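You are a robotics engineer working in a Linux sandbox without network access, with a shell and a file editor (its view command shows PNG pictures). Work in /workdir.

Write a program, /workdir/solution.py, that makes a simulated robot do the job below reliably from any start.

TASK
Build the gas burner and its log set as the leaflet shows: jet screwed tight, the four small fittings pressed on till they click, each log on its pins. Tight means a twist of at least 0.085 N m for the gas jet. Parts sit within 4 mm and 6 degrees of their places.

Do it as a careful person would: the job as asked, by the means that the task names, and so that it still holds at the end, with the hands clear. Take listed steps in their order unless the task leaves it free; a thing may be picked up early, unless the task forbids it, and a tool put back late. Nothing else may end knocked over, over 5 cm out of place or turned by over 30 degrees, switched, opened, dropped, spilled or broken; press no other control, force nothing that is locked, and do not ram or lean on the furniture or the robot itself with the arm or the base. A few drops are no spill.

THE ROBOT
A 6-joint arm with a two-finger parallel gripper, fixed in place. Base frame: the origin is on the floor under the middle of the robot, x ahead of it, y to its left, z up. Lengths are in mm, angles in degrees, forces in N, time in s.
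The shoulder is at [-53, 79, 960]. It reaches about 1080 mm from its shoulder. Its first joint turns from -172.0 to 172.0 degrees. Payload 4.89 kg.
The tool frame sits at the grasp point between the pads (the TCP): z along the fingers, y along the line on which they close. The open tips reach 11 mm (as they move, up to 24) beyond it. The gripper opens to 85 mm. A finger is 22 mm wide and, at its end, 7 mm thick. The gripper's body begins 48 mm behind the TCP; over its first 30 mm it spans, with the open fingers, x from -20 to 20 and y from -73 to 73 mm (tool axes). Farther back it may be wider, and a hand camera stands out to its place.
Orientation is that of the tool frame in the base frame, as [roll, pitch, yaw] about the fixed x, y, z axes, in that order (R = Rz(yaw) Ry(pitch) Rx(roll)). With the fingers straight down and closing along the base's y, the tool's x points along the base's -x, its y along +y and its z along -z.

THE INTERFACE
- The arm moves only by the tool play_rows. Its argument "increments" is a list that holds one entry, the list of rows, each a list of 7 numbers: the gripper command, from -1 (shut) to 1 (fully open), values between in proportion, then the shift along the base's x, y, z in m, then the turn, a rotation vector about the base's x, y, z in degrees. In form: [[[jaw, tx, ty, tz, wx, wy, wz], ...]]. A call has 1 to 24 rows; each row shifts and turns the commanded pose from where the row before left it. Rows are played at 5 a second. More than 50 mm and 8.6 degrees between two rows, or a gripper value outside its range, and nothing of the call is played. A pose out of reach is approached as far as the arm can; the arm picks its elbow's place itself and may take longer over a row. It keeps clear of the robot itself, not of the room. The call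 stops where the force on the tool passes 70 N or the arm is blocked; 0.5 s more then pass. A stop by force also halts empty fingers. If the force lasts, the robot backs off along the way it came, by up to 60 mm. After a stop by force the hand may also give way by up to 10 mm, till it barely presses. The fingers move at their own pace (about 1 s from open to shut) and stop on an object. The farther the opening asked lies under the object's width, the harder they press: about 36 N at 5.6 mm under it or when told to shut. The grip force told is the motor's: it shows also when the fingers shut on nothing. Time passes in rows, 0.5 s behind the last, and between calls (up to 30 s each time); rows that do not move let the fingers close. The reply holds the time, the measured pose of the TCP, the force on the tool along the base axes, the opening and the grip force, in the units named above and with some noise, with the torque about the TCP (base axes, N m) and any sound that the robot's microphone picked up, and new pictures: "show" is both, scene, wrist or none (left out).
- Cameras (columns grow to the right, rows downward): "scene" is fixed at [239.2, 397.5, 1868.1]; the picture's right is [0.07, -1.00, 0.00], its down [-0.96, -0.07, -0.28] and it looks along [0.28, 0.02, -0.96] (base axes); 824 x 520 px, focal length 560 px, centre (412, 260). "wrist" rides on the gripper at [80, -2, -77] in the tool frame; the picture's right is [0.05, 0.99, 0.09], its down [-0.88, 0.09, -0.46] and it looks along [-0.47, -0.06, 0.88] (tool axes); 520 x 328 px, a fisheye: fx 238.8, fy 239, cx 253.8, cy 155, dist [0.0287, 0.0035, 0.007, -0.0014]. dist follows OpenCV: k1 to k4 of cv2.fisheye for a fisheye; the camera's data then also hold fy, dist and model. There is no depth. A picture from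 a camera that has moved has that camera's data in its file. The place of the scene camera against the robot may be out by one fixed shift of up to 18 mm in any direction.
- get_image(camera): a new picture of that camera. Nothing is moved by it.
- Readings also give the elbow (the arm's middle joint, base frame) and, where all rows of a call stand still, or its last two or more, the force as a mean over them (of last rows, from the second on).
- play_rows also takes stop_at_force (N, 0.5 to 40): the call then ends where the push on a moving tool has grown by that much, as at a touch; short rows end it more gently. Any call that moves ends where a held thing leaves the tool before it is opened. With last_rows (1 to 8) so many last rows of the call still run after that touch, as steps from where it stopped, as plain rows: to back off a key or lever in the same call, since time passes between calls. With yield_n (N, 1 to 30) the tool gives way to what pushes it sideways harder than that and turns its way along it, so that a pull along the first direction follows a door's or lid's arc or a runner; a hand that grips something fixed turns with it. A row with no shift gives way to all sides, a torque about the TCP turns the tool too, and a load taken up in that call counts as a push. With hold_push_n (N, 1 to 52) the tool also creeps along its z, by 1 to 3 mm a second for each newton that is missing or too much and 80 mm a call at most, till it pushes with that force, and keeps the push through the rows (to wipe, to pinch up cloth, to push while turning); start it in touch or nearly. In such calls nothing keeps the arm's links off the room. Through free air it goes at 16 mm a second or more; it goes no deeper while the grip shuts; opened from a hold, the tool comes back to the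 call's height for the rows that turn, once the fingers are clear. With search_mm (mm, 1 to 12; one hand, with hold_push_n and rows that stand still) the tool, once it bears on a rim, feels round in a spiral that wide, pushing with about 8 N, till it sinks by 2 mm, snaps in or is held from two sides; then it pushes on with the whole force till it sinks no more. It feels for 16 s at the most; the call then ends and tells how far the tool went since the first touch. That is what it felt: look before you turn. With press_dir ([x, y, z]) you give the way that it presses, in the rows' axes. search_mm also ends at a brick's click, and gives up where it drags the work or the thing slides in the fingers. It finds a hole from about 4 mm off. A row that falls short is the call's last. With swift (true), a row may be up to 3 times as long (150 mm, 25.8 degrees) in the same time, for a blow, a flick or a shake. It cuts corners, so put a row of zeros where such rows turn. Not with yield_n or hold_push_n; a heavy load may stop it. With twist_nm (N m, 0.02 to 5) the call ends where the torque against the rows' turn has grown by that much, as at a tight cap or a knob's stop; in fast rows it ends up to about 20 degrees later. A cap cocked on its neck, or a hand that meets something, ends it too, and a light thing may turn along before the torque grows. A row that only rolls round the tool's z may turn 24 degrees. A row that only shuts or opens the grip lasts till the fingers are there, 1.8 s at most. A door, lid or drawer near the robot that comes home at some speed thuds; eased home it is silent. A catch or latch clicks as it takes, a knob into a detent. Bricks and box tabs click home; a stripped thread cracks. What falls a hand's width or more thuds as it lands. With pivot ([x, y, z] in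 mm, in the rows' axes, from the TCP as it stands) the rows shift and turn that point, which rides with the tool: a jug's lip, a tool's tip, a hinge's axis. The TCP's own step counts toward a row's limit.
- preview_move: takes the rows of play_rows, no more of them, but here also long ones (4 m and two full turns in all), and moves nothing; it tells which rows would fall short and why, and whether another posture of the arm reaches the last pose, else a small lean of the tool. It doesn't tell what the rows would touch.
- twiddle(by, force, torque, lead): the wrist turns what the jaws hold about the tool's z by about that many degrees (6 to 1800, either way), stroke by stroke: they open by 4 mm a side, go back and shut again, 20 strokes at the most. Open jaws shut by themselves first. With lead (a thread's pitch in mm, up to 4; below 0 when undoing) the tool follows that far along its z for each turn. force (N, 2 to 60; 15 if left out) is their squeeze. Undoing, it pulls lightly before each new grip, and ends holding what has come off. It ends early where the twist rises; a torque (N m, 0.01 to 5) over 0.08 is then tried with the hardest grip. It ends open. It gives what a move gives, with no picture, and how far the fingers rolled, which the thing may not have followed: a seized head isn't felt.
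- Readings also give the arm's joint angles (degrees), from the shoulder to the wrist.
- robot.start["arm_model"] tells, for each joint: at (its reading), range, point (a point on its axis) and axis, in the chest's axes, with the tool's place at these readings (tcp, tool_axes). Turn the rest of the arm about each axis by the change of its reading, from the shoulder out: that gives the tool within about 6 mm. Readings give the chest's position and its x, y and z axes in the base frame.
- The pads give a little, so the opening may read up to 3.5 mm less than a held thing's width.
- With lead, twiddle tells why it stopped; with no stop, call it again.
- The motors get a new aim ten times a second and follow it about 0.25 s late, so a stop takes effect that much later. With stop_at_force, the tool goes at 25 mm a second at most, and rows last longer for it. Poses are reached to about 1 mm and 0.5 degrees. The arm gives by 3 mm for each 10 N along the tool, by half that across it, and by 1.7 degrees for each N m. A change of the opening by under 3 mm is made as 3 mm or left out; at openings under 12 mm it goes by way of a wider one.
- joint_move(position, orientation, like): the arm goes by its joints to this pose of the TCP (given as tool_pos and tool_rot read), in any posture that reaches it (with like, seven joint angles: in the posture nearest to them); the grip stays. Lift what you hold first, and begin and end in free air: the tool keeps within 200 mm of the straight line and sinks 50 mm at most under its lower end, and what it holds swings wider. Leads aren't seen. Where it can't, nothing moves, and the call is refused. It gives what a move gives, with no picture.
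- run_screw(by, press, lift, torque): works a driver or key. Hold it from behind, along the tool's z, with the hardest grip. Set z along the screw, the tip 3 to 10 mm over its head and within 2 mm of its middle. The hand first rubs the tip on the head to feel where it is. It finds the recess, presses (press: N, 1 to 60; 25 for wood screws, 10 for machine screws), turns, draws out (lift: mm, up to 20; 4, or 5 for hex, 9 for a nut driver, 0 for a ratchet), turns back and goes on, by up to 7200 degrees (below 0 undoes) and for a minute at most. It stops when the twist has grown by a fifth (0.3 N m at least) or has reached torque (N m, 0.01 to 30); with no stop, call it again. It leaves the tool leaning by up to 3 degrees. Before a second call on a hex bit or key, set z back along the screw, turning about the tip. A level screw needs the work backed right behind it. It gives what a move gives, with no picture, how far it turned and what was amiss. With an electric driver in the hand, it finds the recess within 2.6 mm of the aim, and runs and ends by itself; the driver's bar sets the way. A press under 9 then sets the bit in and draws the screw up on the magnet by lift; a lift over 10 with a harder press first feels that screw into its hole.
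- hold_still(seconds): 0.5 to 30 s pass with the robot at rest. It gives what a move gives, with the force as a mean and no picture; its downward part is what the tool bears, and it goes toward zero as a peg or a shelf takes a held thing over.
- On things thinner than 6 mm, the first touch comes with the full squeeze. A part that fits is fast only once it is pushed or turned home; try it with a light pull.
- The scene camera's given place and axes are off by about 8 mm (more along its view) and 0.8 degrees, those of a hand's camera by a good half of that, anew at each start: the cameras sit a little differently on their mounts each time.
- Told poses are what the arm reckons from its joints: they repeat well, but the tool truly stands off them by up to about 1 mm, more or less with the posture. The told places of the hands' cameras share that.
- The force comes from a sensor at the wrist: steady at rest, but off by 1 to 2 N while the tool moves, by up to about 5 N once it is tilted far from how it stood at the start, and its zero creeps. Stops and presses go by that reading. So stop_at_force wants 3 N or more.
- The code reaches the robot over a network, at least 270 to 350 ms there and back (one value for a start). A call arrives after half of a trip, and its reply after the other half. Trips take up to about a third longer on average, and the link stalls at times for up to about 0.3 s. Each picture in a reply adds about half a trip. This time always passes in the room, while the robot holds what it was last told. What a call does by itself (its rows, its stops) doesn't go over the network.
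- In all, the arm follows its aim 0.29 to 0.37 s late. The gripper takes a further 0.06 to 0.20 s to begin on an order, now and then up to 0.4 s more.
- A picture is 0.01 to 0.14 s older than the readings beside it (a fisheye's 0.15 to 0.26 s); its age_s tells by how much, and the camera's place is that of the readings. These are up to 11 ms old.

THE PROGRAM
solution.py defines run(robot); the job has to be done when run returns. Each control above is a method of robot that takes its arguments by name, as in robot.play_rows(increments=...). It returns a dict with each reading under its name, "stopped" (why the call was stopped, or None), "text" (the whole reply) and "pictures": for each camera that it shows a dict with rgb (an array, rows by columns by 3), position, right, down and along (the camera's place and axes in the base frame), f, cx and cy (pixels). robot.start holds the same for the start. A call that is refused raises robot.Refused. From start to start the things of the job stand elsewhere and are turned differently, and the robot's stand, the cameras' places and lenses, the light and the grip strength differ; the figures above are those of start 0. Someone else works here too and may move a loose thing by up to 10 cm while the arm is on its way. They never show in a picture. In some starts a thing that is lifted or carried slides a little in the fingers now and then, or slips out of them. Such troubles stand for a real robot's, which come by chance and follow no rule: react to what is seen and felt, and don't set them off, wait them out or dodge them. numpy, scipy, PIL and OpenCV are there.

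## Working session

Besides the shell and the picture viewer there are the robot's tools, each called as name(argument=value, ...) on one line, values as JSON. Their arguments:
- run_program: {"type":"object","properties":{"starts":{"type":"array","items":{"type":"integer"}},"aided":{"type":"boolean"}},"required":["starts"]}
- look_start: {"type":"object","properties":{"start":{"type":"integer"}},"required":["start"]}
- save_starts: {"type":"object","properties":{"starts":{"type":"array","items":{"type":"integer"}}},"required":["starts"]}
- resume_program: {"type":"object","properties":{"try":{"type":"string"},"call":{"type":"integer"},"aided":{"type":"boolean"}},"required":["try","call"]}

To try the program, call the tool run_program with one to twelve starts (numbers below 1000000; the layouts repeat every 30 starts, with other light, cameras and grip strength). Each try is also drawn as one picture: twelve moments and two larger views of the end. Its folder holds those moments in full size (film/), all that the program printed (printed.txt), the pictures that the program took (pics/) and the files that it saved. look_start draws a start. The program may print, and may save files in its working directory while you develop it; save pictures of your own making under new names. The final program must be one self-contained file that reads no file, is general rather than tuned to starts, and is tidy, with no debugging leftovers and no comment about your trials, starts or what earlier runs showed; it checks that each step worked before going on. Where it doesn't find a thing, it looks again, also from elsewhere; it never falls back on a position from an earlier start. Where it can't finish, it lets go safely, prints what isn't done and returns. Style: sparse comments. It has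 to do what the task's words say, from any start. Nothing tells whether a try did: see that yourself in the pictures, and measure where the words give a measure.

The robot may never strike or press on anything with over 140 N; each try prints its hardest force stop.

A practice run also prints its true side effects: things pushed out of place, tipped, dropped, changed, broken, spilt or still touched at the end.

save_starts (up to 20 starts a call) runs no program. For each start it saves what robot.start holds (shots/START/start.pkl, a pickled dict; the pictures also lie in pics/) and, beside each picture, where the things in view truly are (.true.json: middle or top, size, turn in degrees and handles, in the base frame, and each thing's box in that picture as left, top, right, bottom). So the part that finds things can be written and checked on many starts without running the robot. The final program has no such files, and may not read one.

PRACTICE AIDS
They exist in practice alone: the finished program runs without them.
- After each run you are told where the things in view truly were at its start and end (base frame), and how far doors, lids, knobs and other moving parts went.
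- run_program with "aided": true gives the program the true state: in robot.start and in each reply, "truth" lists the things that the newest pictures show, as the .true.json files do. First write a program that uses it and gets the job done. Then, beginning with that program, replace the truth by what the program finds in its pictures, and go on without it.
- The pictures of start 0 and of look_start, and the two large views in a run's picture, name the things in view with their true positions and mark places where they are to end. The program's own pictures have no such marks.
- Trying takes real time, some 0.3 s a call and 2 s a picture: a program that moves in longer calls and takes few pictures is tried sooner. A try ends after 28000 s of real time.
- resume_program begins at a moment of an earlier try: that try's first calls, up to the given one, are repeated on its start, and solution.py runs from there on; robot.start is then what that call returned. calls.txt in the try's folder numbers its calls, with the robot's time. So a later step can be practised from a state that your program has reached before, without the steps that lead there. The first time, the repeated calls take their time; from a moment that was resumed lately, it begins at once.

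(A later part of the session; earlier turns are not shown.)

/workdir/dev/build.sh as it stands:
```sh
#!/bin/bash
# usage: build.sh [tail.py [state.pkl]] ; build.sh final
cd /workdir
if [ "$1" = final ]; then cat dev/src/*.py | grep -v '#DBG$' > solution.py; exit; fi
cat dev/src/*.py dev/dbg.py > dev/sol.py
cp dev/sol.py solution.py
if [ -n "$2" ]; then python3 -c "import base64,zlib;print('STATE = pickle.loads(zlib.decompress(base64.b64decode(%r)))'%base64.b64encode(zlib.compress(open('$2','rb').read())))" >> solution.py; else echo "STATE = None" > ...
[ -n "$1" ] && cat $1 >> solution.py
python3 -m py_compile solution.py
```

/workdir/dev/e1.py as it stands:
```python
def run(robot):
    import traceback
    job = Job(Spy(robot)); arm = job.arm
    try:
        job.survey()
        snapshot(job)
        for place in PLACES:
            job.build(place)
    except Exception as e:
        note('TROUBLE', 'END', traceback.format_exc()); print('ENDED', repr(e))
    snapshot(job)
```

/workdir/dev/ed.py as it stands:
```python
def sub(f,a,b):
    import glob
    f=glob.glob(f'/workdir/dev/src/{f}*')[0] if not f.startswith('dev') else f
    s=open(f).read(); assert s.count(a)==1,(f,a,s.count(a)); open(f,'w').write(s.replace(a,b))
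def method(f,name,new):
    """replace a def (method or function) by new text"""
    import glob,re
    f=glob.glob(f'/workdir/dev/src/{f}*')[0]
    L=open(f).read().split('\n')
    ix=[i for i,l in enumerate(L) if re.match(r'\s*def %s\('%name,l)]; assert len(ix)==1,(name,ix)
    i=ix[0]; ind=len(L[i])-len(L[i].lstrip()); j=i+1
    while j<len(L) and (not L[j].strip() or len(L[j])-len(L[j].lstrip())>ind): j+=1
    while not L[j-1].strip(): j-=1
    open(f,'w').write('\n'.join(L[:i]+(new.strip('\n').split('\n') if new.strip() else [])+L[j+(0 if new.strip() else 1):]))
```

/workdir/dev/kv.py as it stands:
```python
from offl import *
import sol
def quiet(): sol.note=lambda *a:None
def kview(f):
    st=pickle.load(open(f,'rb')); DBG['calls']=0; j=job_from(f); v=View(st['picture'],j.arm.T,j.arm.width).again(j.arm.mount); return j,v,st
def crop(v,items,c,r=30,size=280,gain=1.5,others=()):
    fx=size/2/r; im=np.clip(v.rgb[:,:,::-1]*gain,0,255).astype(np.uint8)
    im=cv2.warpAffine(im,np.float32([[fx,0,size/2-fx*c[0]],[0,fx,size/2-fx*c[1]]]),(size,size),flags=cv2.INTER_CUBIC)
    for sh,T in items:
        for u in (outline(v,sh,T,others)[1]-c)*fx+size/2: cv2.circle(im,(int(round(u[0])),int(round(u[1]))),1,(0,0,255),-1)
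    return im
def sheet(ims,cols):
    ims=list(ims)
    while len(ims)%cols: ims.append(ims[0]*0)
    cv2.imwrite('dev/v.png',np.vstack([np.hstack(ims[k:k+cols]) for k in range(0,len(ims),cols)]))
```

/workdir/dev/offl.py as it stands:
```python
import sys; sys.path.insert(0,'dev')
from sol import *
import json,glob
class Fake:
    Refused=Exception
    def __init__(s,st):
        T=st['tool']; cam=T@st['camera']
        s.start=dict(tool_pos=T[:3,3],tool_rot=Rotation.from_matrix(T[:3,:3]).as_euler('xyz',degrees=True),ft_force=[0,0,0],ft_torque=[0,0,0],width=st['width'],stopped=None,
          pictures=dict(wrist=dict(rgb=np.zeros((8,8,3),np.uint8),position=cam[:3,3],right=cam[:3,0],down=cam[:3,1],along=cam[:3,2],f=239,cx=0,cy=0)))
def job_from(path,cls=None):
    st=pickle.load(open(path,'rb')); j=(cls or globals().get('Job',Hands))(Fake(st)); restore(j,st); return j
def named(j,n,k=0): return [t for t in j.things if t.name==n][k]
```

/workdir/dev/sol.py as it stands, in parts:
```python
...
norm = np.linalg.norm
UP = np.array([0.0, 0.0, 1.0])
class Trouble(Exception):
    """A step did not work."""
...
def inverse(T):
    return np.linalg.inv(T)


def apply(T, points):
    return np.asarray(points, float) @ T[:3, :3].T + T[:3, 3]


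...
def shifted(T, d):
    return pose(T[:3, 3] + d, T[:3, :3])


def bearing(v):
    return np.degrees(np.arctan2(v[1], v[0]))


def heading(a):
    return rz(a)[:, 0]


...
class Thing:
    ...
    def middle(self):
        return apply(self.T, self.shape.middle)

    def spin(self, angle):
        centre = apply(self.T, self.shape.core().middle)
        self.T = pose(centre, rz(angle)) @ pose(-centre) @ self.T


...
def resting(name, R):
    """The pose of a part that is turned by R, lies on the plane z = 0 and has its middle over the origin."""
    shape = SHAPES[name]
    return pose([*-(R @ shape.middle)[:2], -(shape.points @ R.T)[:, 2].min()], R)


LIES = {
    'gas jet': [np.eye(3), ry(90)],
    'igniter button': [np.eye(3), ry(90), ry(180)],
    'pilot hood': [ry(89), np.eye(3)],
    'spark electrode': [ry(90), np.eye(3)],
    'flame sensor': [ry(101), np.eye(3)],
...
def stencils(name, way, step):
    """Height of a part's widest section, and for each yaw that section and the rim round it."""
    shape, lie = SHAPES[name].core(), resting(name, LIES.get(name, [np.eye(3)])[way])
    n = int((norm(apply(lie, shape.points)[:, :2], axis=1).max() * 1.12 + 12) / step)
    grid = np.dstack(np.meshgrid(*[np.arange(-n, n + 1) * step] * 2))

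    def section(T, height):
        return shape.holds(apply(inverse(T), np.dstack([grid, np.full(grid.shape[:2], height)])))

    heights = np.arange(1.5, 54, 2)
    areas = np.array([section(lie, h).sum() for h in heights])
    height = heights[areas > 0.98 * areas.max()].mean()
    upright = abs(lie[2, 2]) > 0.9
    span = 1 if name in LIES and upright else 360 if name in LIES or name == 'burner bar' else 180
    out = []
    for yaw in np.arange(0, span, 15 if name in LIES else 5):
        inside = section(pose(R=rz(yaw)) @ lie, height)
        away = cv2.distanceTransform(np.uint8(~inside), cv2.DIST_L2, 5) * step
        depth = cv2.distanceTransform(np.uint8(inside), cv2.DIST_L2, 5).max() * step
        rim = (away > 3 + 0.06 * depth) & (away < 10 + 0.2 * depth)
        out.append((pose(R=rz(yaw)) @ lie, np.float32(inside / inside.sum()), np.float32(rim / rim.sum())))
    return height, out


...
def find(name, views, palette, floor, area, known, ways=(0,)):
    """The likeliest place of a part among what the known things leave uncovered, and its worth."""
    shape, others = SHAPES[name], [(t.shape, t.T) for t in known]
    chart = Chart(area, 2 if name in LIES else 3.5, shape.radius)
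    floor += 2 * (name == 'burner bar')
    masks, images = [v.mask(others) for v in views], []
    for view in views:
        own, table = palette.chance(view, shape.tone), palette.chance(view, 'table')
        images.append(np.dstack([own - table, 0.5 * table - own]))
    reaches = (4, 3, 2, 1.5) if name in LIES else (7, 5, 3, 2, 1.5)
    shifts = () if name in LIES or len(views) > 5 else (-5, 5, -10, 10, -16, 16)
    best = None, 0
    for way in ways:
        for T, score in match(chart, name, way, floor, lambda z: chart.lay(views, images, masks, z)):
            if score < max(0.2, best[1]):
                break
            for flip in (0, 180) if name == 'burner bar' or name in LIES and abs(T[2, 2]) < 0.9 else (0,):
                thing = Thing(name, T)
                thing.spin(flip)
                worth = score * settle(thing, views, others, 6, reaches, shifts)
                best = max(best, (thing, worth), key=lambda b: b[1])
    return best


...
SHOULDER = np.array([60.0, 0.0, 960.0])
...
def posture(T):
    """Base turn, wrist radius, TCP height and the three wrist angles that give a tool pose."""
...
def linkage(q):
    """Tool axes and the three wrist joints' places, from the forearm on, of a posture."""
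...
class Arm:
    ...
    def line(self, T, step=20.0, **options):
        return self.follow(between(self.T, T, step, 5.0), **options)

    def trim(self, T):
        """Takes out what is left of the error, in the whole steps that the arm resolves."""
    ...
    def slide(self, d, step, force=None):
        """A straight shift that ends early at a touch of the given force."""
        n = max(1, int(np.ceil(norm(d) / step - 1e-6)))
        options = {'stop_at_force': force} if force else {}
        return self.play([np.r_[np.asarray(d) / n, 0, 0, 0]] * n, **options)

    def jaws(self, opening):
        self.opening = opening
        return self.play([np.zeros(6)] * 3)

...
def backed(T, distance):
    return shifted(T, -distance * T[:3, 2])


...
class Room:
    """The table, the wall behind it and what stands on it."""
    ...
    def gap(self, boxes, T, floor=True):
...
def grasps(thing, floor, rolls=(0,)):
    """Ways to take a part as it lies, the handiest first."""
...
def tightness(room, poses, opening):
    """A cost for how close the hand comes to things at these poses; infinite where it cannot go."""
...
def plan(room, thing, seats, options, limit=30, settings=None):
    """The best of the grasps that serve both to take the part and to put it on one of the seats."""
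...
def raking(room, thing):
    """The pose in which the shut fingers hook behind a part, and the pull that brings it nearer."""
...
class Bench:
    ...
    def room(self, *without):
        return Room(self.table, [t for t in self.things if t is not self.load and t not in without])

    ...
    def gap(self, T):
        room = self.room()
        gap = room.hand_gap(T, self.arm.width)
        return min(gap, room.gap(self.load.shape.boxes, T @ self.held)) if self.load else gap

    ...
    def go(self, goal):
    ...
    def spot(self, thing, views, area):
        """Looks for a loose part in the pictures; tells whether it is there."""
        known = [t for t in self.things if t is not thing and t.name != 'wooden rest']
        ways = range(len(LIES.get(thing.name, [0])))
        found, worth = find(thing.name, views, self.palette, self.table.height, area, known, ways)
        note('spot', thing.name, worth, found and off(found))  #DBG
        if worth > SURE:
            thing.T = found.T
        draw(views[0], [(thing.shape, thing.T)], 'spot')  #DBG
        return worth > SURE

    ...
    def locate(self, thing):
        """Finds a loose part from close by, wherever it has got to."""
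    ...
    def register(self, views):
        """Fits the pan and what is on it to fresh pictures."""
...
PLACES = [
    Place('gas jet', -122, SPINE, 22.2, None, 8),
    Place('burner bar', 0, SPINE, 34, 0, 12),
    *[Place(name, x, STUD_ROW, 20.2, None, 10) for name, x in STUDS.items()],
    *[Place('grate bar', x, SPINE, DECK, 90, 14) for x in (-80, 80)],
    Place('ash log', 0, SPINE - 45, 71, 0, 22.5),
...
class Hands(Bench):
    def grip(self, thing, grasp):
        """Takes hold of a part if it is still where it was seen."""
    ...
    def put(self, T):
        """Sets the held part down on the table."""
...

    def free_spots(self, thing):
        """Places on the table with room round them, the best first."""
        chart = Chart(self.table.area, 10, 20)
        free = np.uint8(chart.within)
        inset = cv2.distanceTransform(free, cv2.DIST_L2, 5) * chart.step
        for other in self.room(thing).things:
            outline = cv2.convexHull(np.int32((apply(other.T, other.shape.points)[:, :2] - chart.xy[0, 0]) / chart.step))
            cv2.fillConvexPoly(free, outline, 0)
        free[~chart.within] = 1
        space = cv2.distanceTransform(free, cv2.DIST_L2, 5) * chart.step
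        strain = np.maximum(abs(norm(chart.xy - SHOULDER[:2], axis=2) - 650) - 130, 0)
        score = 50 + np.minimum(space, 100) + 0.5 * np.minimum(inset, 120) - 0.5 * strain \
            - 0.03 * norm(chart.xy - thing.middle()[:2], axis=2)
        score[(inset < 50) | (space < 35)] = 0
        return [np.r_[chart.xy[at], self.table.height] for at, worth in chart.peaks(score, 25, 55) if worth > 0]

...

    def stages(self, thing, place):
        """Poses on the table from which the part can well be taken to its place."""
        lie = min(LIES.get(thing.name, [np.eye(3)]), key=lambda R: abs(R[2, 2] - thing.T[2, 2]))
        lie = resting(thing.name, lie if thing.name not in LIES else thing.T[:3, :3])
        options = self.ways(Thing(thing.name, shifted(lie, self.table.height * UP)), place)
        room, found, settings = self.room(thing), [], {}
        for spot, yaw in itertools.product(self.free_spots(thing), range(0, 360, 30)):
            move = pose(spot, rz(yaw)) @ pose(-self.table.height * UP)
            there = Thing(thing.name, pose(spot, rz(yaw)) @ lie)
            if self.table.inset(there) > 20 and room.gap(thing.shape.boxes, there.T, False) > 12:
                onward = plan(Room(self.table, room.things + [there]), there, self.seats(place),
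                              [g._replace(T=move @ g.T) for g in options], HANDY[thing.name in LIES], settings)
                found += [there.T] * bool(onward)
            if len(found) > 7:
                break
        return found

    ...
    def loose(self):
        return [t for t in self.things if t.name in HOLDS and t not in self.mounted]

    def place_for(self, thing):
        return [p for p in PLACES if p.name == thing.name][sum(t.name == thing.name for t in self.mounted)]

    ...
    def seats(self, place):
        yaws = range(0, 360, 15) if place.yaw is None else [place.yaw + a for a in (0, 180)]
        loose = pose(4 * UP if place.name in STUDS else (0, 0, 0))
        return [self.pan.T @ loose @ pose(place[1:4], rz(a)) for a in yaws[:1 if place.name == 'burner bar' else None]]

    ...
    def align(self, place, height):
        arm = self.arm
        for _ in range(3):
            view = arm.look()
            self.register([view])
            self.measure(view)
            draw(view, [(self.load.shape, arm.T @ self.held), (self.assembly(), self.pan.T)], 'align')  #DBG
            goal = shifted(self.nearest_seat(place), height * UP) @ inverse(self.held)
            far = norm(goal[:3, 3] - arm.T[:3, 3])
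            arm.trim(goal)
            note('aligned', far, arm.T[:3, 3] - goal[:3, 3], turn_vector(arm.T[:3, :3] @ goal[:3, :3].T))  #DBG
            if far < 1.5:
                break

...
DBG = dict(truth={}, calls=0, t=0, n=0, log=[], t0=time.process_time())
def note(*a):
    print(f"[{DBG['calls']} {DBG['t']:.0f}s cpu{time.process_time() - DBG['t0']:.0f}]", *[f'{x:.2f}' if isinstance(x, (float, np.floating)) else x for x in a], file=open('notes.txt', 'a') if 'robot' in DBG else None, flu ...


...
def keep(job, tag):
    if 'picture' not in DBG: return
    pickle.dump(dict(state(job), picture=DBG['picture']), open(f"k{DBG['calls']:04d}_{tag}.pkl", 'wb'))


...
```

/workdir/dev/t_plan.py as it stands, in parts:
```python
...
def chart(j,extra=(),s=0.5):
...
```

```bash
cd /workdir; for s in 1 20 18; do tail -n +17 runs/030_start$s/notes.txt | cut -c1-170; done
```

```text
[31 91s cpu21] spot birch log 0.70 off [-0.6 -0.2 -0.1] yaw 132.0 tilt 0
[31 91s cpu22] fetch birch log 8 None
[31 91s cpu23] TROUBLE END Traceback (most recent call last):
  File "solution.py", line 1666, in run
    job.fetch(thing)
    ~~~~~~~~~^^^^^^^
  File "solution.py", line 1360, in fetch
    return self.rake(thing)
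           ~~~~~~~~~^^^^^^^
  File "solution.py", line 1366, in rake
    raise Trouble(f'the {thing.name} cannot be reached')
<run_path>.Trouble: the birch log cannot be reached

[31 91s cpu23] snapshot 
[29 81s cpu22] spot flame sensor 1.30 off [ 0.1 -0.3 -1.1] yaw 114.0 tilt 101
[29 81s cpu23] fetch flame sensor 8 None
[29 81s cpu23] rake flame sensor [ 16. 809. 775.  43.  76. 165.] [-64.22 -47.71  -0.  ]
[36 109s cpu23] raked [2.7 5.3 9.6] [-63.16 -47.39   6.89]
[39 114s cpu23] spot flame sensor 1.33 off [ 0.3  0.1 -0.1] yaw -156.0 tilt 100
[39 114s cpu24] fetch flame sensor 8 None
[39 114s cpu24] rake flame sensor [  21.  806.  775.   22.  102. -153.] [-69.14  10.95  -0.  ]
[45 137s cpu24] raked [0.3 0.6 0.6] [-68.43  11.24   0.09]
[48 142s cpu24] spot flame sensor 0.56 off [-13.4  -3.4  15.1] yaw 105.0 tilt 100
[50 144s cpu25] spot flame sensor 1.27 off [ 0.7 -0.4 -0.1] yaw 105.0 tilt 100
[50 144s cpu26] fetch flame sensor 8 (np.float64(4.310183077095252), array([ 21., 794., 774.,  14.,  92.,   8.]), array([117.93, 773.13, 756.09]))
[54 155s cpu26] last look 0.99 [-0.6   0.16 -0.  ] off [ 0.1 -0.3 -0.1] yaw 105.0 tilt 100
[59 164s cpu26] gripped 16.50 [-0.6  0.9  0.8] [ 0.09 -0.24  0.68]
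[60 166s cpu26] lifted 16.50 [-0.7  0.5  0. ] [-0.07 -0.08 -0.04]
[63 174s cpu26] measure 4 [0.17 0.25 0.11] [-0.07 -0.55 -0.21] 0.96 off [ 0.2 -0.6 -0.3] yaw -104.0 tilt 100
[66 180s cpu26]    > play_rows stopped in row 6: TOUCH {} [0.0, -0.8, -0.5] 16.50
[66 180s cpu26] put -0.03 [ 0.  -0.8 -0.5]
[70 188s cpu26] spot flame sensor 1.30 off [ 0.2 -0.1 -0.1] yaw -105.0 tilt 100
[70 188s cpu26] snapshot 
[30 86s cpu22] spot charred log 1.30 off [ 0.2 -0.8  0.2] yaw 119.0 tilt 0
[30 86s cpu22] fetch charred log 8 None
[30 86s cpu23] rake charred log [ 27. 797. 765.  25.  86.  -8.] [-65.37 -46.12  -0.  ]
[36 109s cpu24] raked [1.3 0.2 0.9] [-65.53 -46.16   0.7 ]
[39 114s cpu24] spot charred log 1.28 off [ 0.8 -1.2  0.2] yaw 88.0 tilt 0
[39 114s cpu24] snapshot 
```

```bash
cd /workdir; cat > dev/t.py <<'E'
from kv import *
from t_plan import chart
j=job_from('runs/030_start1/s0031.pkl'); t=max(j.loose(), key=lambda t: norm(t.middle() - SHOULDER)); room=j.room(t)
L=named(j,'leaflet'); print(L.middle(),bearing(L.T[:3,0]),j.table.height,j.table.wall)
out=heading(bearing(t.middle()-SHOULDER))
print([round(room.gap(t.shape.boxes,shifted(t.T,-d*out),False),1) for d in range(0,90,10)])
print(raking(j.room(t,L),t)); print(raking(j.room(t,named(j,'charred log')),t))
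im=cv2.imread('runs/030_start1/d0031_spot.jpg'); cv2.imwrite('dev/v.png',np.hstack([cv2.resize(im,(824,520)),chart(j)]))
E
python3 dev/t.py
```

```text
[747.61 869.41 875.31] -33.89295941380972 742.8004397735926 (array([0.64, 0.77, 0.  ]), np.float64(1275.0443628394942))
[30.0, 30.0, 30.0, 30.0, 30.0, 30.0, 30.0, 30.0, np.float64(29.7)]
None
None
```

View /workdir/dev/v.png

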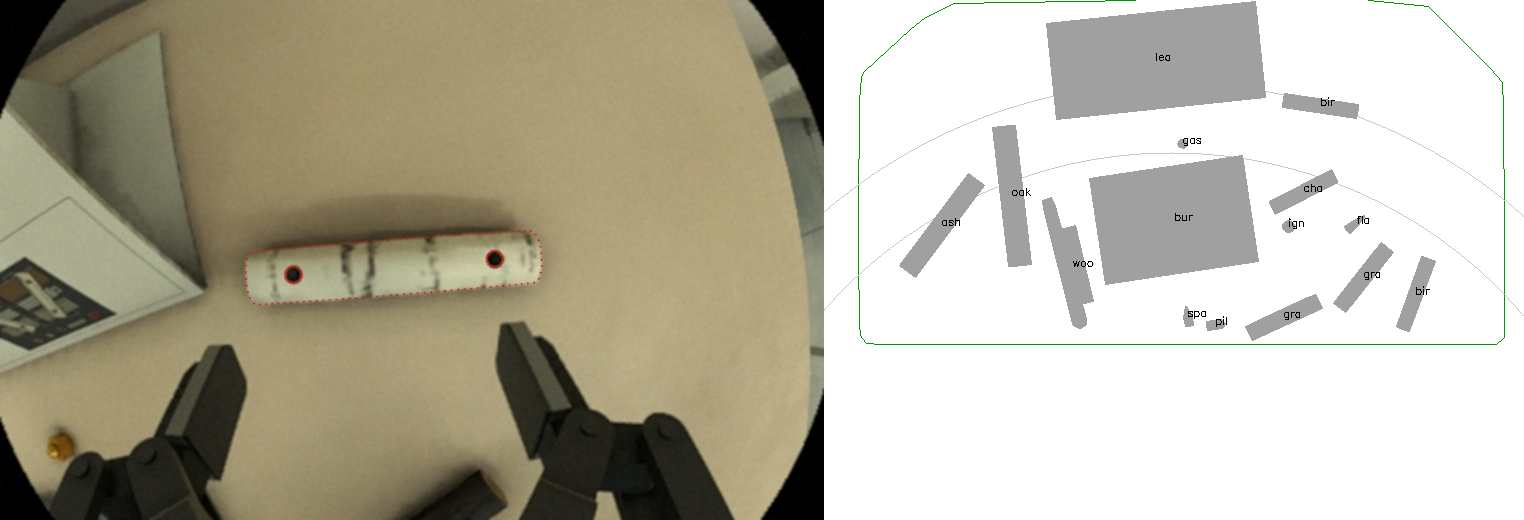

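```bash
cd /workdir; python3 - <<'E'
import sys; sys.path.insert(0,'/workdir/dev')
from ed import *
method('08','fetch','''
    def fetch(self, thing, shun=()):
        """Moves a part to where it is easier to take, or first what is in the way."""
        stages, options = self.stages(thing, shun), grasps(thing, self.table.height, (0, 10, -10))
        others = [t for t in self.loose() if t is not thing and not shun]
        if found := plan(self.room(), thing, stages, options):
            note('fetch', thing.name, len(stages), found.cost, posture(found.grasp.T).round(), found.seat[:3, 3])  #DBG
            if self.grip(thing, found.grasp):
                self.put(found.seat)
        elif found := plan(self.room(*others), thing, stages, options):
            self.make_way(others, [found.grasp.T, backed(found.grasp.T, 40)], found.grasp.opening)
        elif stroke := raking(self.room(thing), thing):
            self.rake(thing, *stroke)
        elif stroke := raking(self.room(thing, *others), thing):
            self.make_way(others, [stroke[0], shifted(*stroke)], 0)
        else:
            raise Trouble(f'the {thing.name} cannot be reached')

    def make_way(self, things, poses, opening):
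        thing = max(things, key=lambda t: tightness(Room(self.table, [t]), poses, opening))
        note('TROUBLE', 'in the way', thing.name)  #DBG
        self.locate(thing)
        self.fetch(thing, [poses[0][:3, 3], *linkage(posture(poses[0]))[1]])
''')
method('08','rake','''
    def rake(self, thing, T, pull):
        """Draws a part that lies too far out nearer with the shut fingers."""
        arm = self.arm
        note('rake', thing.name, posture(T).round(), pull)  #DBG
        arm.jaws(0)
        self.go(backed(T, 40))
        arm.trim(backed(T, 40))
        arm.slide(T[:3, 3] - arm.T[:3, 3], 4, 4)
        arm.slide(pull, 4, 20)
        note('raked', arm.force, arm.T[:3, 3] - T[:3, 3])  #DBG
        arm.line(shifted(backed(arm.T, 15), 25 * UP), 10)
        thing.T = shifted(thing.T, pull * (1 if thing.name in LIES else 0.5))
''')
sub('08',"def free_spots(self, thing):","def free_spots(self, thing, shun):")
sub('08',"""        score[(inset < 50) | (space < 35)] = 0
""","""        for point in shun:
            score -= np.maximum(220 - norm(chart.xy - point[:2], axis=2), 0)
        score[(inset < 50) | (space < 35)] = 0
""")
sub('08',"def stages(self, thing, place):","def stages(self, thing, shun):")
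sub('08',"""        lie = min(LIES.get(thing.name, [np.eye(3)]), key=lambda R: abs(R[2, 2] - thing.T[2, 2]))
        lie = resting(thing.name, lie if thing.name not in LIES else thing.T[:3, :3])
""","""        place, lie = self.place_for(thing), resting(thing.name, thing.T[:3, :3] if thing.name in LIES else np.eye(3))
""")
sub('08',"self.free_spots(thing)","self.free_spots(thing, shun)")
sub('04',"""    span = 1 if name in LIES and upright else 360 if name in LIES or name == 'burner bar' else 180
""","""    span = 360 if name in LIES or name == 'burner bar' else 180
    if name in LIES and upright:
        span = 1
""")
sub('04',"""            for flip in (0, 180) if name == 'burner bar' or name in LIES and abs(T[2, 2]) < 0.9 else (0,):
                thing = Thing(name, T)
                thing.spin(flip)
""","""            ended = name == 'burner bar' or abs(T[2, 2]) < 0.9
            for angle in (0, 180) if ended else (0, 20, 40) if name == 'gas jet' else (0,):
                thing = Thing(name, T)
                thing.spin(angle)
""")
E
dev/build.sh dev/e1.py; cat > dev/t.py <<'E'
from kv import *
j=job_from('runs/030_start1/s0031.pkl'); t=max(j.loose(), key=lambda t: norm(t.middle() - SHOULDER)); T0=t.T
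for p in PLACES[:11]:
    x=[x for x in j.loose() if x.name==p.name and x is not t][0]; x.T=j.seats(p)[0]; j.mounted.append(x)
out=heading(bearing(t.middle()-SHOULDER))
for d in (-10,0,5,10,15,20):
    t.T=shifted(T0,d*out)
    for room in j.room(t),j.room(*j.loose()),Room(j.table,[]):
        s=raking(room,t); print(d,s and (posture(s[0]).round(),round(s[0][2,3]-j.table.height),apply(inverse(t.T),s[0][:3,3]).round()),end=' | ')
    print()
E
python3 dev/t.py
```

```text
-10 (array([ 26., 808., 779.,  43.,  76., 165.]), 36, array([ 47., -15.,  36.])) | -10 (array([ 26., 808., 779.,  43.,  76., 165.]), 36, array([ 47., -15.,  36.])) | -10 (array([ 28., 808., 779.,  45.,  84.,  -6.]), 36, array([ 44., -15.,  36.])) | 
0 (array([ 25., 802., 780.,  53.,  73., 168.]), 37, array([ 47., -12.,  37.])) | 0 (array([ 25., 802., 780.,  53.,  73., 168.]), 37, array([ 47., -12.,  37.])) | 0 (array([ 25., 802., 780.,  53.,  73., 168.]), 37, array([ 47., -12.,  37.])) | 
5 (array([ 25., 802., 783.,  53.,  73., 168.]), 40, array([46., -7., 40.])) | 5 (array([ 25., 802., 783.,  53.,  73., 168.]), 40, array([46., -7., 40.])) | 5 (array([ 25., 802., 783.,  53.,  73., 168.]), 40, array([46., -7., 40.])) | 
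10 (array([ 25., 804., 785.,  53.,  73., 168.]), 43, array([46., -3., 43.])) | 10 (array([ 25., 804., 785.,  53.,  73., 168.]), 43, array([46., -3., 43.])) | 10 (array([ 25., 804., 785.,  53.,  73., 168.]), 43, array([46., -3., 43.])) | 
15 None | 15 None | 15 None | 
20 None | 20 None | 20 None | 
```

```bash
cd /workdir; python3 - <<'E'
import sys; sys.path.insert(0,'/workdir/dev')
from ed import *
sub('07',"""        known = [t for t in self.things if t is not thing and t.name != 'wooden rest']
""","""        keep(self, f'spot{self.things.index(thing)}')  #DBG
        known = [t for t in self.things if t is not thing and t.name != 'wooden rest']
""")
sub('09',"""        self.register([view])
""","""        self.register([view])
        keep(self, f'check{self.things.index(thing)}')  #DBG
""")
E
dev/build.sh dev/e1.py
```

```text
(no output)
```

run_program(starts=[1,4,5,6,7,8,9,11], aided=true)

```text
start 1: the program ran to its end; ended at 1277 s after 567 calls; force stops 0; side effects: none; picture: runs/031_start1/film.png
truly, at the start (base frame, mm): burner bar middle [346.0, 677.0, 758.0], turned 65.0 degrees; grate bar middle [615.0, 312.0, 782.0], turned 75.0 degrees; grate bar middle [787.0, 270.0, 782.0], turned -78.0 degrees; oak log middle [353.0, 847.0, 767.0], turned 57.0 degrees; ash log middle [208.0, 892.0, 767.0], turned -166.0 degrees; birch log middle [846.0, 178.0, 755.0], turned -150.0 degrees; charred log middle [806.0, 479.0, 755.0], turned 167.0 degrees; birch log middle [943.0, 589.0, 755.0], turned 132.0 degrees; gas jet middle [683.0, 708.0, 752.0], turned 42.0 degrees; pilot hood middle [501.0, 388.0, 752.0], turned 146.0 degrees; spark electrode middle [469.0, 437.0, 751.0], turned 59.0 degrees; flame sensor middle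 [845.0, 364.0, 750.0], turned -1.0 degrees; igniter button middle [738.0, 445.0, 753.0], turned -125.0 degrees
truly, at the end (base frame, mm): burner bar middle [578.0, 618.0, 788.0], turned -32.0 degrees; grate bar middle [512.0, 659.0, 798.0], turned 148.0 degrees; grate bar middle [649.0, 575.0, 798.0], turned -32.0 degrees; oak log middle [604.0, 655.0, 839.0], turned 148.0 degrees; ash log middle [557.0, 579.0, 839.0], turned 148.0 degrees; birch log middle [648.0, 575.0, 861.0], turned -147.0 degrees; charred log middle [581.0, 617.0, 861.0], turned -122.0 degrees; birch log middle [513.0, 659.0, 861.0], turned -96.0 degrees; pilot hood middle [453.0, 573.0, 781.0], turned 144.0 degrees; spark electrode middle [492.0, 549.0, 783.0], turned -94.0 degrees; flame sensor middle [530.0, 526.0, 785.0], turned -91.0 degrees; igniter button middle [620.0, 471.0, 773.0], turned -67.0 degrees; burner pan middle [571.0, 602.0, 768.0], turned -31.0 degrees; leaflet middle [746.0, 864.0, 875.0], turned -34.0 degrees; wooden rest middle [355.0, 661.0, 747.0], turned -27.0 degrees

start 4: the program ran to its end; ended at 1027 s after 394 calls; force stops 0; side effects: none; picture: runs/031_start4/film.png
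truly, at the start (base frame, mm): burner bar middle [254.0, 711.0, 748.0], turned 64.0 degrees; grate bar middle [676.0, 516.0, 772.0], turned -44.0 degrees; grate bar middle [650.0, 369.0, 772.0], turned -34.0 degrees; oak log middle [165.0, 747.0, 758.0], turned 59.0 degrees; ash log middle [-33.0, 827.0, 758.0], turned 174.0 degrees; birch log middle [820.0, 342.0, 745.0], turned -57.0 degrees; charred log middle [814.0, 648.0, 745.0], turned -135.0 degrees; birch log middle [644.0, 716.0, 745.0], turned 145.0 degrees; gas jet middle [402.0, 471.0, 743.0], turned 125.0 degrees; pilot hood middle [686.0, 279.0, 742.0], turned -31.0 degrees; spark electrode middle [751.0, 471.0, 742.0], turned 71.0 degrees; flame sensor middle [443.0, 777.0, 740.0], turned 38.0 degrees; igniter button middle [468.0, 386.0, 744.0], turned -63.0 degrees; burner pan middle [432.0, 622.0, 758.0], turned -30.0 degrees
truly, at the end (base frame, mm): burner bar middle [438.0, 639.0, 778.0], turned -30.0 degrees; grate bar middle [676.0, 516.0, 772.0], turned -44.0 degrees; grate bar middle [650.0, 369.0, 772.0], turned -34.0 degrees; oak log middle [165.0, 747.0, 758.0], turned 59.0 degrees; ash log middle [-33.0, 827.0, 758.0], turned 174.0 degrees; birch log middle [820.0, 342.0, 745.0], turned -57.0 degrees; charred log middle [814.0, 648.0, 745.0], turned -135.0 degrees; birch log middle [644.0, 716.0, 745.0], turned 145.0 degrees; gas jet middle [335.0, 699.0, 765.0], turned -90.0 degrees; pilot hood middle [315.0, 590.0, 771.0], turned 56.0 degrees; spark electrode middle [354.0, 568.0, 773.0], turned -43.0 degrees; flame sensor middle [392.0, 545.0, 775.0], turned -45.0 degrees; igniter button middle [91.0, 195.0, 58.0], turned -164.0 degrees
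igniter button: the igniter button is not to be seen
igniter button: the igniter button is not to be seen
igniter button: the igniter button is not to be seen
igniter button: the igniter button is not to be seen
ENDED Trouble('the igniter button could not be mounted')

start 5: the program ran to its end; ended at 972 s after 419 calls; force stops 0; side effects: none; picture: runs/031_start5/film.png
truly, at the start (base frame, mm): burner bar middle [681.0, 19.0, 759.0], turned 146.0 degrees; grate bar middle [328.0, -330.0, 785.0], turned -114.0 degrees; grate bar middle [300.0, -400.0, 785.0], turned -124.0 degrees; oak log middle [783.0, 66.0, 771.0], turned -51.0 degrees; ash log middle [762.0, 196.0, 771.0], turned -38.0 degrees; birch log middle [357.0, -261.0, 758.0], turned -47.0 degrees; charred log middle [292.0, -538.0, 758.0], turned -74.0 degrees; birch log middle [457.0, -414.0, 758.0], turned 73.0 degrees; gas jet middle [183.0, -446.0, 756.0], turned 139.0 degrees; pilot hood middle [575.0, -569.0, 755.0], turned -44.0 degrees; spark electrode middle [446.0, -82.0, 755.0], turned -58.0 degrees; flame sensor middle [373.0, -476.0, 753.0], turned -141.0 degrees; igniter button middle [603.0, -410.0, 757.0], turned 127.0 degrees; burner pan middle [576.0, -167.0, 771.0], turned -126.0 degrees; leaflet middle [913.0, -320.0, 879.0], turned -131.0 degrees; wooden rest middle [708.0, 32.0, 750.0], turned -139.0 degrees
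truly, at the end (base frame, mm): burner bar middle [591.0, -175.0, 791.0], turned -126.0 degrees; grate bar middle [637.0, -112.0, 801.0], turned -126.0 degrees; grate bar middle [542.0, -242.0, 801.0], turned 54.0 degrees; oak log middle [626.0, -204.0, 843.0], turned -126.0 degrees; ash log middle [554.0, -150.0, 843.0], turned -126.0 degrees; birch log middle [637.0, -113.0, 864.0], turned 169.0 degrees; charred log middle [590.0, -177.0, 864.0], turned -36.0 degrees; birch log middle [543.0, -240.0, 864.0], turned 119.0 degrees; pilot hood middle [556.0, -47.0, 784.0], turned 98.0 degrees; spark electrode middle [529.0, -83.0, 786.0], turned -134.0 degrees; flame sensor middle [503.0, -120.0, 788.0], turned -157.0 degrees; igniter button middle [441.0, -204.0, 777.0], turned -74.0 degrees; burner pan middle [576.0, -167.0, 771.0], turned -126.0 degrees; wooden rest middle [708.0, 32.0, 750.0], turned -139.0 degrees; leaflet middle [913.0, -320.0, 879.0], turned -131.0 degrees

start 6: the program ran to its end; ended at 1129 s after 516 calls; force stops 0; side effects: none; picture: runs/031_start6/film.png
truly, at the start (base frame, mm): burner bar middle [338.0, 650.0, 748.0], turned 48.0 degrees; grate bar middle [895.0, 381.0, 772.0], turned 71.0 degrees; grate bar middle [724.0, 294.0, 772.0], turned -118.0 degrees; oak log middle [334.0, 791.0, 757.0], turned 59.0 degrees; ash log middle [181.0, 862.0, 757.0], turned -104.0 degrees; birch log middle [923.0, 233.0, 745.0], turned 168.0 degrees; charred log middle [709.0, 199.0, 745.0], turned -13.0 degrees; birch log middle [743.0, 503.0, 745.0], turned -127.0 degrees; gas jet middle [594.0, 671.0, 742.0], turned -38.0 degrees; pilot hood middle [609.0, 315.0, 742.0], turned 151.0 degrees; spark electrode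 middle [579.0, 269.0, 741.0], turned 74.0 degrees; flame sensor middle [491.0, 290.0, 740.0], turned -85.0 degrees; igniter button middle [818.0, 160.0, 743.0], turned 97.0 degrees; burner pan middle [510.0, 532.0, 758.0], turned -39.0 degrees; wooden rest middle [346.0, 670.0, 737.0], turned -41.0 degrees
truly, at the end (base frame, mm): burner bar middle [518.0, 547.0, 778.0], turned -39.0 degrees; grate bar middle [583.0, 496.0, 788.0], turned -38.0 degrees; grate bar middle [458.0, 596.0, 788.0], turned 141.0 degrees; oak log middle [549.0, 581.0, 829.0], turned 142.0 degrees; ash log middle [492.0, 511.0, 829.0], turned -39.0 degrees; birch log middle [582.0, 497.0, 851.0], turned -154.0 degrees; charred log middle [521.0, 546.0, 851.0], turned -129.0 degrees; birch log middle [459.0, 595.0, 851.0], turned -104.0 degrees; pilot hood middle [389.0, 517.0, 771.0], turned 173.0 degrees; spark electrode middle [424.0, 489.0, 773.0], turned -38.0 degrees; flame sensor middle [459.0, 461.0, 775.0], turned -58.0 degrees; igniter button middle [541.0, 396.0, 763.0], turned 42.0 degrees; burner pan middle [509.0, 532.0, 758.0], turned -39.0 degrees; wooden rest middle [346.0, 670.0, 737.0], turned -41.0 degrees; leaflet middle [750.0, 797.0, 865.0], turned -41.0 degrees

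start 7: the program ran to its end; ended at 1066 s after 474 calls; force stops 0; side effects: none; picture: runs/031_start7/film.png
truly, at the start (base frame, mm): burner bar middle [143.0, 701.0, 758.0], turned 56.0 degrees; grate bar middle [50.0, 926.0, 782.0], turned 159.0 degrees; grate bar middle [547.0, 395.0, 782.0], turned -25.0 degrees; oak log middle [58.0, 765.0, 768.0], turned 63.0 degrees; ash log middle [371.0, 397.0, 768.0], turned -39.0 degrees; birch log middle [810.0, 532.0, 755.0], turned 122.0 degrees; charred log middle [619.0, 299.0, 755.0], turned 32.0 degrees; birch log middle [695.0, 433.0, 755.0], turned 48.0 degrees; gas jet middle [497.0, 758.0, 753.0], turned -125.0 degrees; pilot hood middle [605.0, 514.0, 752.0], turned -140.0 degrees; spark electrode middle [722.0, 273.0, 752.0], turned -31.0 degrees; flame sensor middle [609.0, 367.0, 750.0], turned -85.0 degrees; igniter button middle [585.0, 633.0, 754.0], turned 140.0 degrees; burner pan middle [388.0, 612.0, 768.0], turned -43.0 degrees; wooden rest middle [135.0, 681.0, 747.0], turned -42.0 degrees
truly, at the end (base frame, mm): burner bar middle [398.0, 628.0, 788.0], turned -43.0 degrees; grate bar middle [458.0, 571.0, 798.0], turned -43.0 degrees; grate bar middle [342.0, 680.0, 798.0], turned 137.0 degrees; oak log middle [431.0, 659.0, 840.0], turned -43.0 degrees; ash log middle [369.0, 593.0, 840.0], turned -43.0 degrees; birch log middle [457.0, 570.0, 861.0], turned -158.0 degrees; charred log middle [400.0, 626.0, 861.0], turned 47.0 degrees; birch log middle [342.0, 680.0, 861.0], turned -108.0 degrees; pilot hood middle [267.0, 607.0, 781.0], turned -88.0 degrees; spark electrode middle [299.0, 577.0, 783.0], turned -43.0 degrees; flame sensor middle [332.0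, 546.0, 785.0], turned -53.0 degrees; igniter button middle [409.0, 474.0, 774.0], turned -157.0 degrees; burner pan middle [388.0, 612.0, 768.0], turned -43.0 degrees; leaflet middle [651.0, 838.0, 876.0], turned -35.0 degrees; wooden rest middle [135.0, 681.0, 747.0], turned -42.0 degrees
pilot hood: the part slipped out of the fingers
ash log: the part slipped out of the fingers
oak log: the part slipped out of the fingers

start 8: the program ran to its end; ended at 1238 s after 537 calls; force stops 0; side effects: none; picture: runs/031_start8/film.png
truly, at the start (base frame, mm): burner bar middle [147.0, 673.0, 754.0], turned 67.0 degrees; grate bar middle [526.0, 389.0, 777.0], turned -44.0 degrees; grate bar middle [638.0, 177.0, 777.0], turned 67.0 degrees; oak log middle [165.0, 870.0, 763.0], turned 49.0 degrees; ash log middle [26.0, 947.0, 763.0], turned -123.0 degrees; birch log middle [683.0, 288.0, 750.0], turned -69.0 degrees; charred log middle [642.0, 462.0, 750.0], turned -40.0 degrees; birch log middle [738.0, 539.0, 750.0], turned -179.0 degrees; gas jet middle [475.0, 470.0, 748.0], turned -128.0 degrees; pilot hood middle [383.0, 368.0, 747.0], turned 169.0 degrees; spark electrode middle [527.0, 628.0, 747.0], turned -169.0 degrees; flame sensor middle [549.0, 310.0, 746.0], turned 150.0 degrees; igniter button middle [419.0, 778.0, 749.0], turned -123.0 degrees
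truly, at the end (base frame, mm): burner bar middle [350.0, 610.0, 784.0], turned -38.0 degrees; grate bar middle [289.0, 657.0, 793.0], turned -38.0 degrees; grate bar middle [416.0, 558.0, 793.0], turned -38.0 degrees; oak log middle [381.0, 644.0, 835.0], turned -38.0 degrees; ash log middle [324.0, 572.0, 835.0], turned -38.0 degrees; birch log middle [415.0, 560.0, 856.0], turned 28.0 degrees; charred log middle [352.0, 608.0, 856.0], turned 52.0 degrees; birch log middle [289.0, 656.0, 856.0], turned 77.0 degrees; pilot hood middle [221.0, 577.0, 777.0], turned 154.0 degrees; spark electrode middle [257.0, 550.0, 779.0], turned -37.0 degrees; flame sensor middle [293.0, 522.0, 781.0], turned -83.0 degrees; igniter button middle [376.0, 458.0, 769.0], turned -91.0 degrees; burner pan middle [341.0, 594.0, 763.0], turned -38.0 degrees; wooden rest middle [151.0, 703.0, 742.0], turned -39.0 degrees; leaflet middle [529.0, 889.0, 871.0], turned -36.0 degrees

start 9: the program ran to its end; ended at 1266 s after 538 calls; force stops 0; side effects: none; picture: runs/031_start9/film.png
truly, at the start (base frame, mm): burner bar middle [634.0, -267.0, 763.0], turned 128.0 degrees; grate bar middle [250.0, -287.0, 787.0], turned 138.0 degrees; grate bar middle [192.0, -524.0, 787.0], turned -76.0 degrees; oak log middle [879.0, -64.0, 773.0], turned -66.0 degrees; ash log middle [676.0, -134.0, 773.0], turned -22.0 degrees; birch log middle [63.0, -568.0, 760.0], turned -35.0 degrees; charred log middle [444.0, -772.0, 760.0], turned 126.0 degrees; birch log middle [244.0, -737.0, 760.0], turned -30.0 degrees; gas jet middle [232.0, -406.0, 758.0], turned -159.0 degrees; pilot hood middle [168.0, -481.0, 757.0], turned -151.0 degrees; spark electrode middle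 [290.0, -619.0, 757.0], turned -32.0 degrees; flame sensor middle [119.0, -647.0, 755.0], turned 147.0 degrees; igniter button middle [396.0, -584.0, 759.0], turned -145.0 degrees; burner pan middle [445.0, -361.0, 773.0], turned -139.0 degrees; wooden rest middle [617.0, -228.0, 752.0], turned -132.0 degrees; leaflet middle [735.0, -578.0, 881.0], turned -142.0 degrees
truly, at the end (base frame, mm): burner bar middle [458.0, -373.0, 793.0], turned -139.0 degrees; grate bar middle [517.0, -323.0, 803.0], turned -140.0 degrees; grate bar middle [396.0, -426.0, 803.0], turned 41.0 degrees; oak log middle [486.0, -408.0, 845.0], turned -139.0 degrees; ash log middle [427.0, -340.0, 845.0], turned 41.0 degrees; birch log middle [397.0, -426.0, 866.0], turned 105.0 degrees; charred log middle [456.0, -375.0, 866.0], turned 131.0 degrees; birch log middle [516.0, -323.0, 866.0], turned 156.0 degrees; pilot hood middle [453.0, -240.0, 786.0], turned 78.0 degrees; spark electrode middle [419.0, -270.0, 788.0], turned -133.0 degrees; flame sensor middle [385.0, -299.0, 790.0], turned -124.0 degrees; igniter button middle [305.0, -367.0, 779.0], turned -7.0 degrees; burner pan middle [445.0, -361.0, 773.0], turned -139.0 degrees; wooden rest middle [617.0, -228.0, 752.0], turned -132.0 degrees; leaflet middle [735.0, -578.0, 881.0], turned -142.0 degrees
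charred log: the part slipped out of the fingers

start 11: the program ran to its end; ended at 1148 s after 515 calls; force stops 0; side effects: none; picture: runs/031_start11/film.png
truly, at the start (base frame, mm): burner bar middle [565.0, 397.0, 746.0], turned 29.0 degrees; grate bar middle [700.0, -92.0, 770.0], turned -60.0 degrees; grate bar middle [672.0, -183.0, 770.0], turned -53.0 degrees; oak log middle [598.0, 635.0, 756.0], turned -149.0 degrees; ash log middle [562.0, 505.0, 756.0], turned 28.0 degrees; birch log middle [998.0, -44.0, 743.0], turned -104.0 degrees; charred log middle [679.0, -309.0, 743.0], turned -44.0 degrees; birch log middle [849.0, -181.0, 743.0], turned -50.0 degrees; gas jet middle [795.0, 16.0, 741.0], turned 29.0 degrees; pilot hood middle [968.0, 118.0, 740.0], turned 106.0 degrees; spark electrode middle [678.0, -14.0, 740.0], turned 82.0 degrees; flame sensor middle [848.0, 106.0, 738.0], turned -37.0 degrees; igniter button middle [829.0, -8.0, 742.0], turned 117.0 degrees; burner pan middle [648.0, 193.0, 756.0], turned -127.0 degrees
truly, at the end (base frame, mm): burner bar middle [664.0, 184.0, 776.0], turned -127.0 degrees; grate bar middle [711.0, 246.0, 786.0], turned -127.0 degrees; grate bar middle [615.0, 118.0, 786.0], turned -127.0 degrees; oak log middle [699.0, 155.0, 828.0], turned -127.0 degrees; ash log middle [627.0, 209.0, 828.0], turned 53.0 degrees; birch log middle [711.0, 244.0, 849.0], turned -12.0 degrees; charred log middle [663.0, 182.0, 849.0], turned -37.0 degrees; birch log middle [615.0, 119.0, 849.0], turned 118.0 degrees; pilot hood middle [631.0, 313.0, 769.0], turned 107.0 degrees; spark electrode middle [603.0, 277.0, 771.0], turned 151.0 degrees; flame sensor middle [576.0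, 241.0, 773.0], turned 140.0 degrees; igniter button middle [513.0, 157.0, 762.0], turned -135.0 degrees; burner pan middle [648.0, 193.0, 756.0], turned -127.0 degrees; wooden rest middle [597.0, 413.0, 735.0], turned -60.0 degrees; leaflet middle [939.0, 392.0, 864.0], turned -72.0 degrees
```

```bash
cd /workdir; dev/sum.sh 031
```

```text
== runs/031_start1
 f gas:1.00 f burne:0.95 f pilot:0.97 spark:0.81 f flame:0.61 ignit:1.00 grate:0.55 grate:0.60 ash:0.66 oak:0.87 RAKE@466 (spot@476 0.52) f birch:0.98 birch:1.00 charr:0.84
== runs/031_start4
 gas:1.00 f burne:0.96 (last@123 0.00) (spot@125 0.0) pilot:0.89 f spark:0.62 f flame:0.60 RAKE@291 <295  {'heard': 'thud, thud'} [1.0, 0.8, -0.5] 0.00> (spot@298 0.0) (spot@302 0.14) (spot@317 0.27)
   [317 igniter button the igniter button is not to be seen] (spot@322 0.0) (spot@327 0.16) (spot@342 0.28)
   [342 igniter button the igniter button is not to be seen] (spot@347 0.0) (spot@352 0.17) (spot@367 0.28)
   [367 igniter button the igniter button is not to be seen] (spot@372 0.0) (spot@377 0.18) (spot@392 0.28)
   [392 igniter button the igniter button is not to be seen]
   [394 END Traceback (most recent call last):]
== runs/031_start5
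 gas:0.93 burne:0.98 pilot:1.00 spark:0.62 f flame:0.60 ignit:1.00 grate:0.59 grate:0.62 ash:0.60 oak:0.79 birch:0.99 birch:0.99 charr:0.72
== runs/031_start6
 gas:0.97x5 f burne:0.94x2 f pilot:0.97 spark:0.85 flame:0.51 (reg@324 0.63) ignit:0.97 grate:0.50 grate:0.47 ash:0.57 oak:0.76 birch:1.00 birch:1.00 charr:0.95
== runs/031_start7
 gas:1.00 burne:0.99 f <99 stopped in row 5: the held thing left the tool; the comman>
   [99 pilot hood the part slipped out of the fingers] (spot@103 0.25) pilot:1.00 spark:0.97 flame:0.78 ignit:1.00 grate:0.66 grate:0.76 <325 stopped in row 4: the held thing left the tool; the comman>
   [325 ash log the part slipped out of the fingers] ash:0.67 <363 stopped in row 4: the held thing left the tool; the comman>
   [363 oak log the part slipped out of the fingers] (meas@367 0.79) oak:0.93 birch:1.00 birch:1.00 charr:0.96
== runs/031_start8
 gas:1.00 f burne:0.94 f pilot:0.94 f spark:0.51 f flame:0.30 RAKE@306 ignit:1.00 grate:0.40 grate:0.43 ash:0.60 (reg@438 0.61) oak:0.70 birch:1.00 birch:0.99 charr:0.57
== runs/031_start9
 gas:0.89 burne:0.91
   [100 in the way grate bar] f pilot:1.00 spark:0.69 f flame:0.57 RAKE@270 RAKE@280 ignit:1.00 grate:0.76 grate:0.80 ash:0.78 oak:0.87 birch:1.00 birch:1.00 <508 stopped in row 4: the held thing left the tool; the comman>
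   [508 charred log the part slipped out of the fingers] charr:0.99
== runs/031_start11
 gas:1.00 f burne:0.90 f pilot:1.00 spark:1.00 f flame:0.69 RAKE@293 ignit:1.00 grate:0.64 grate:0.63 ash:0.57 oak:0.70 birch:1.00 birch:1.00 charr:0.63
```

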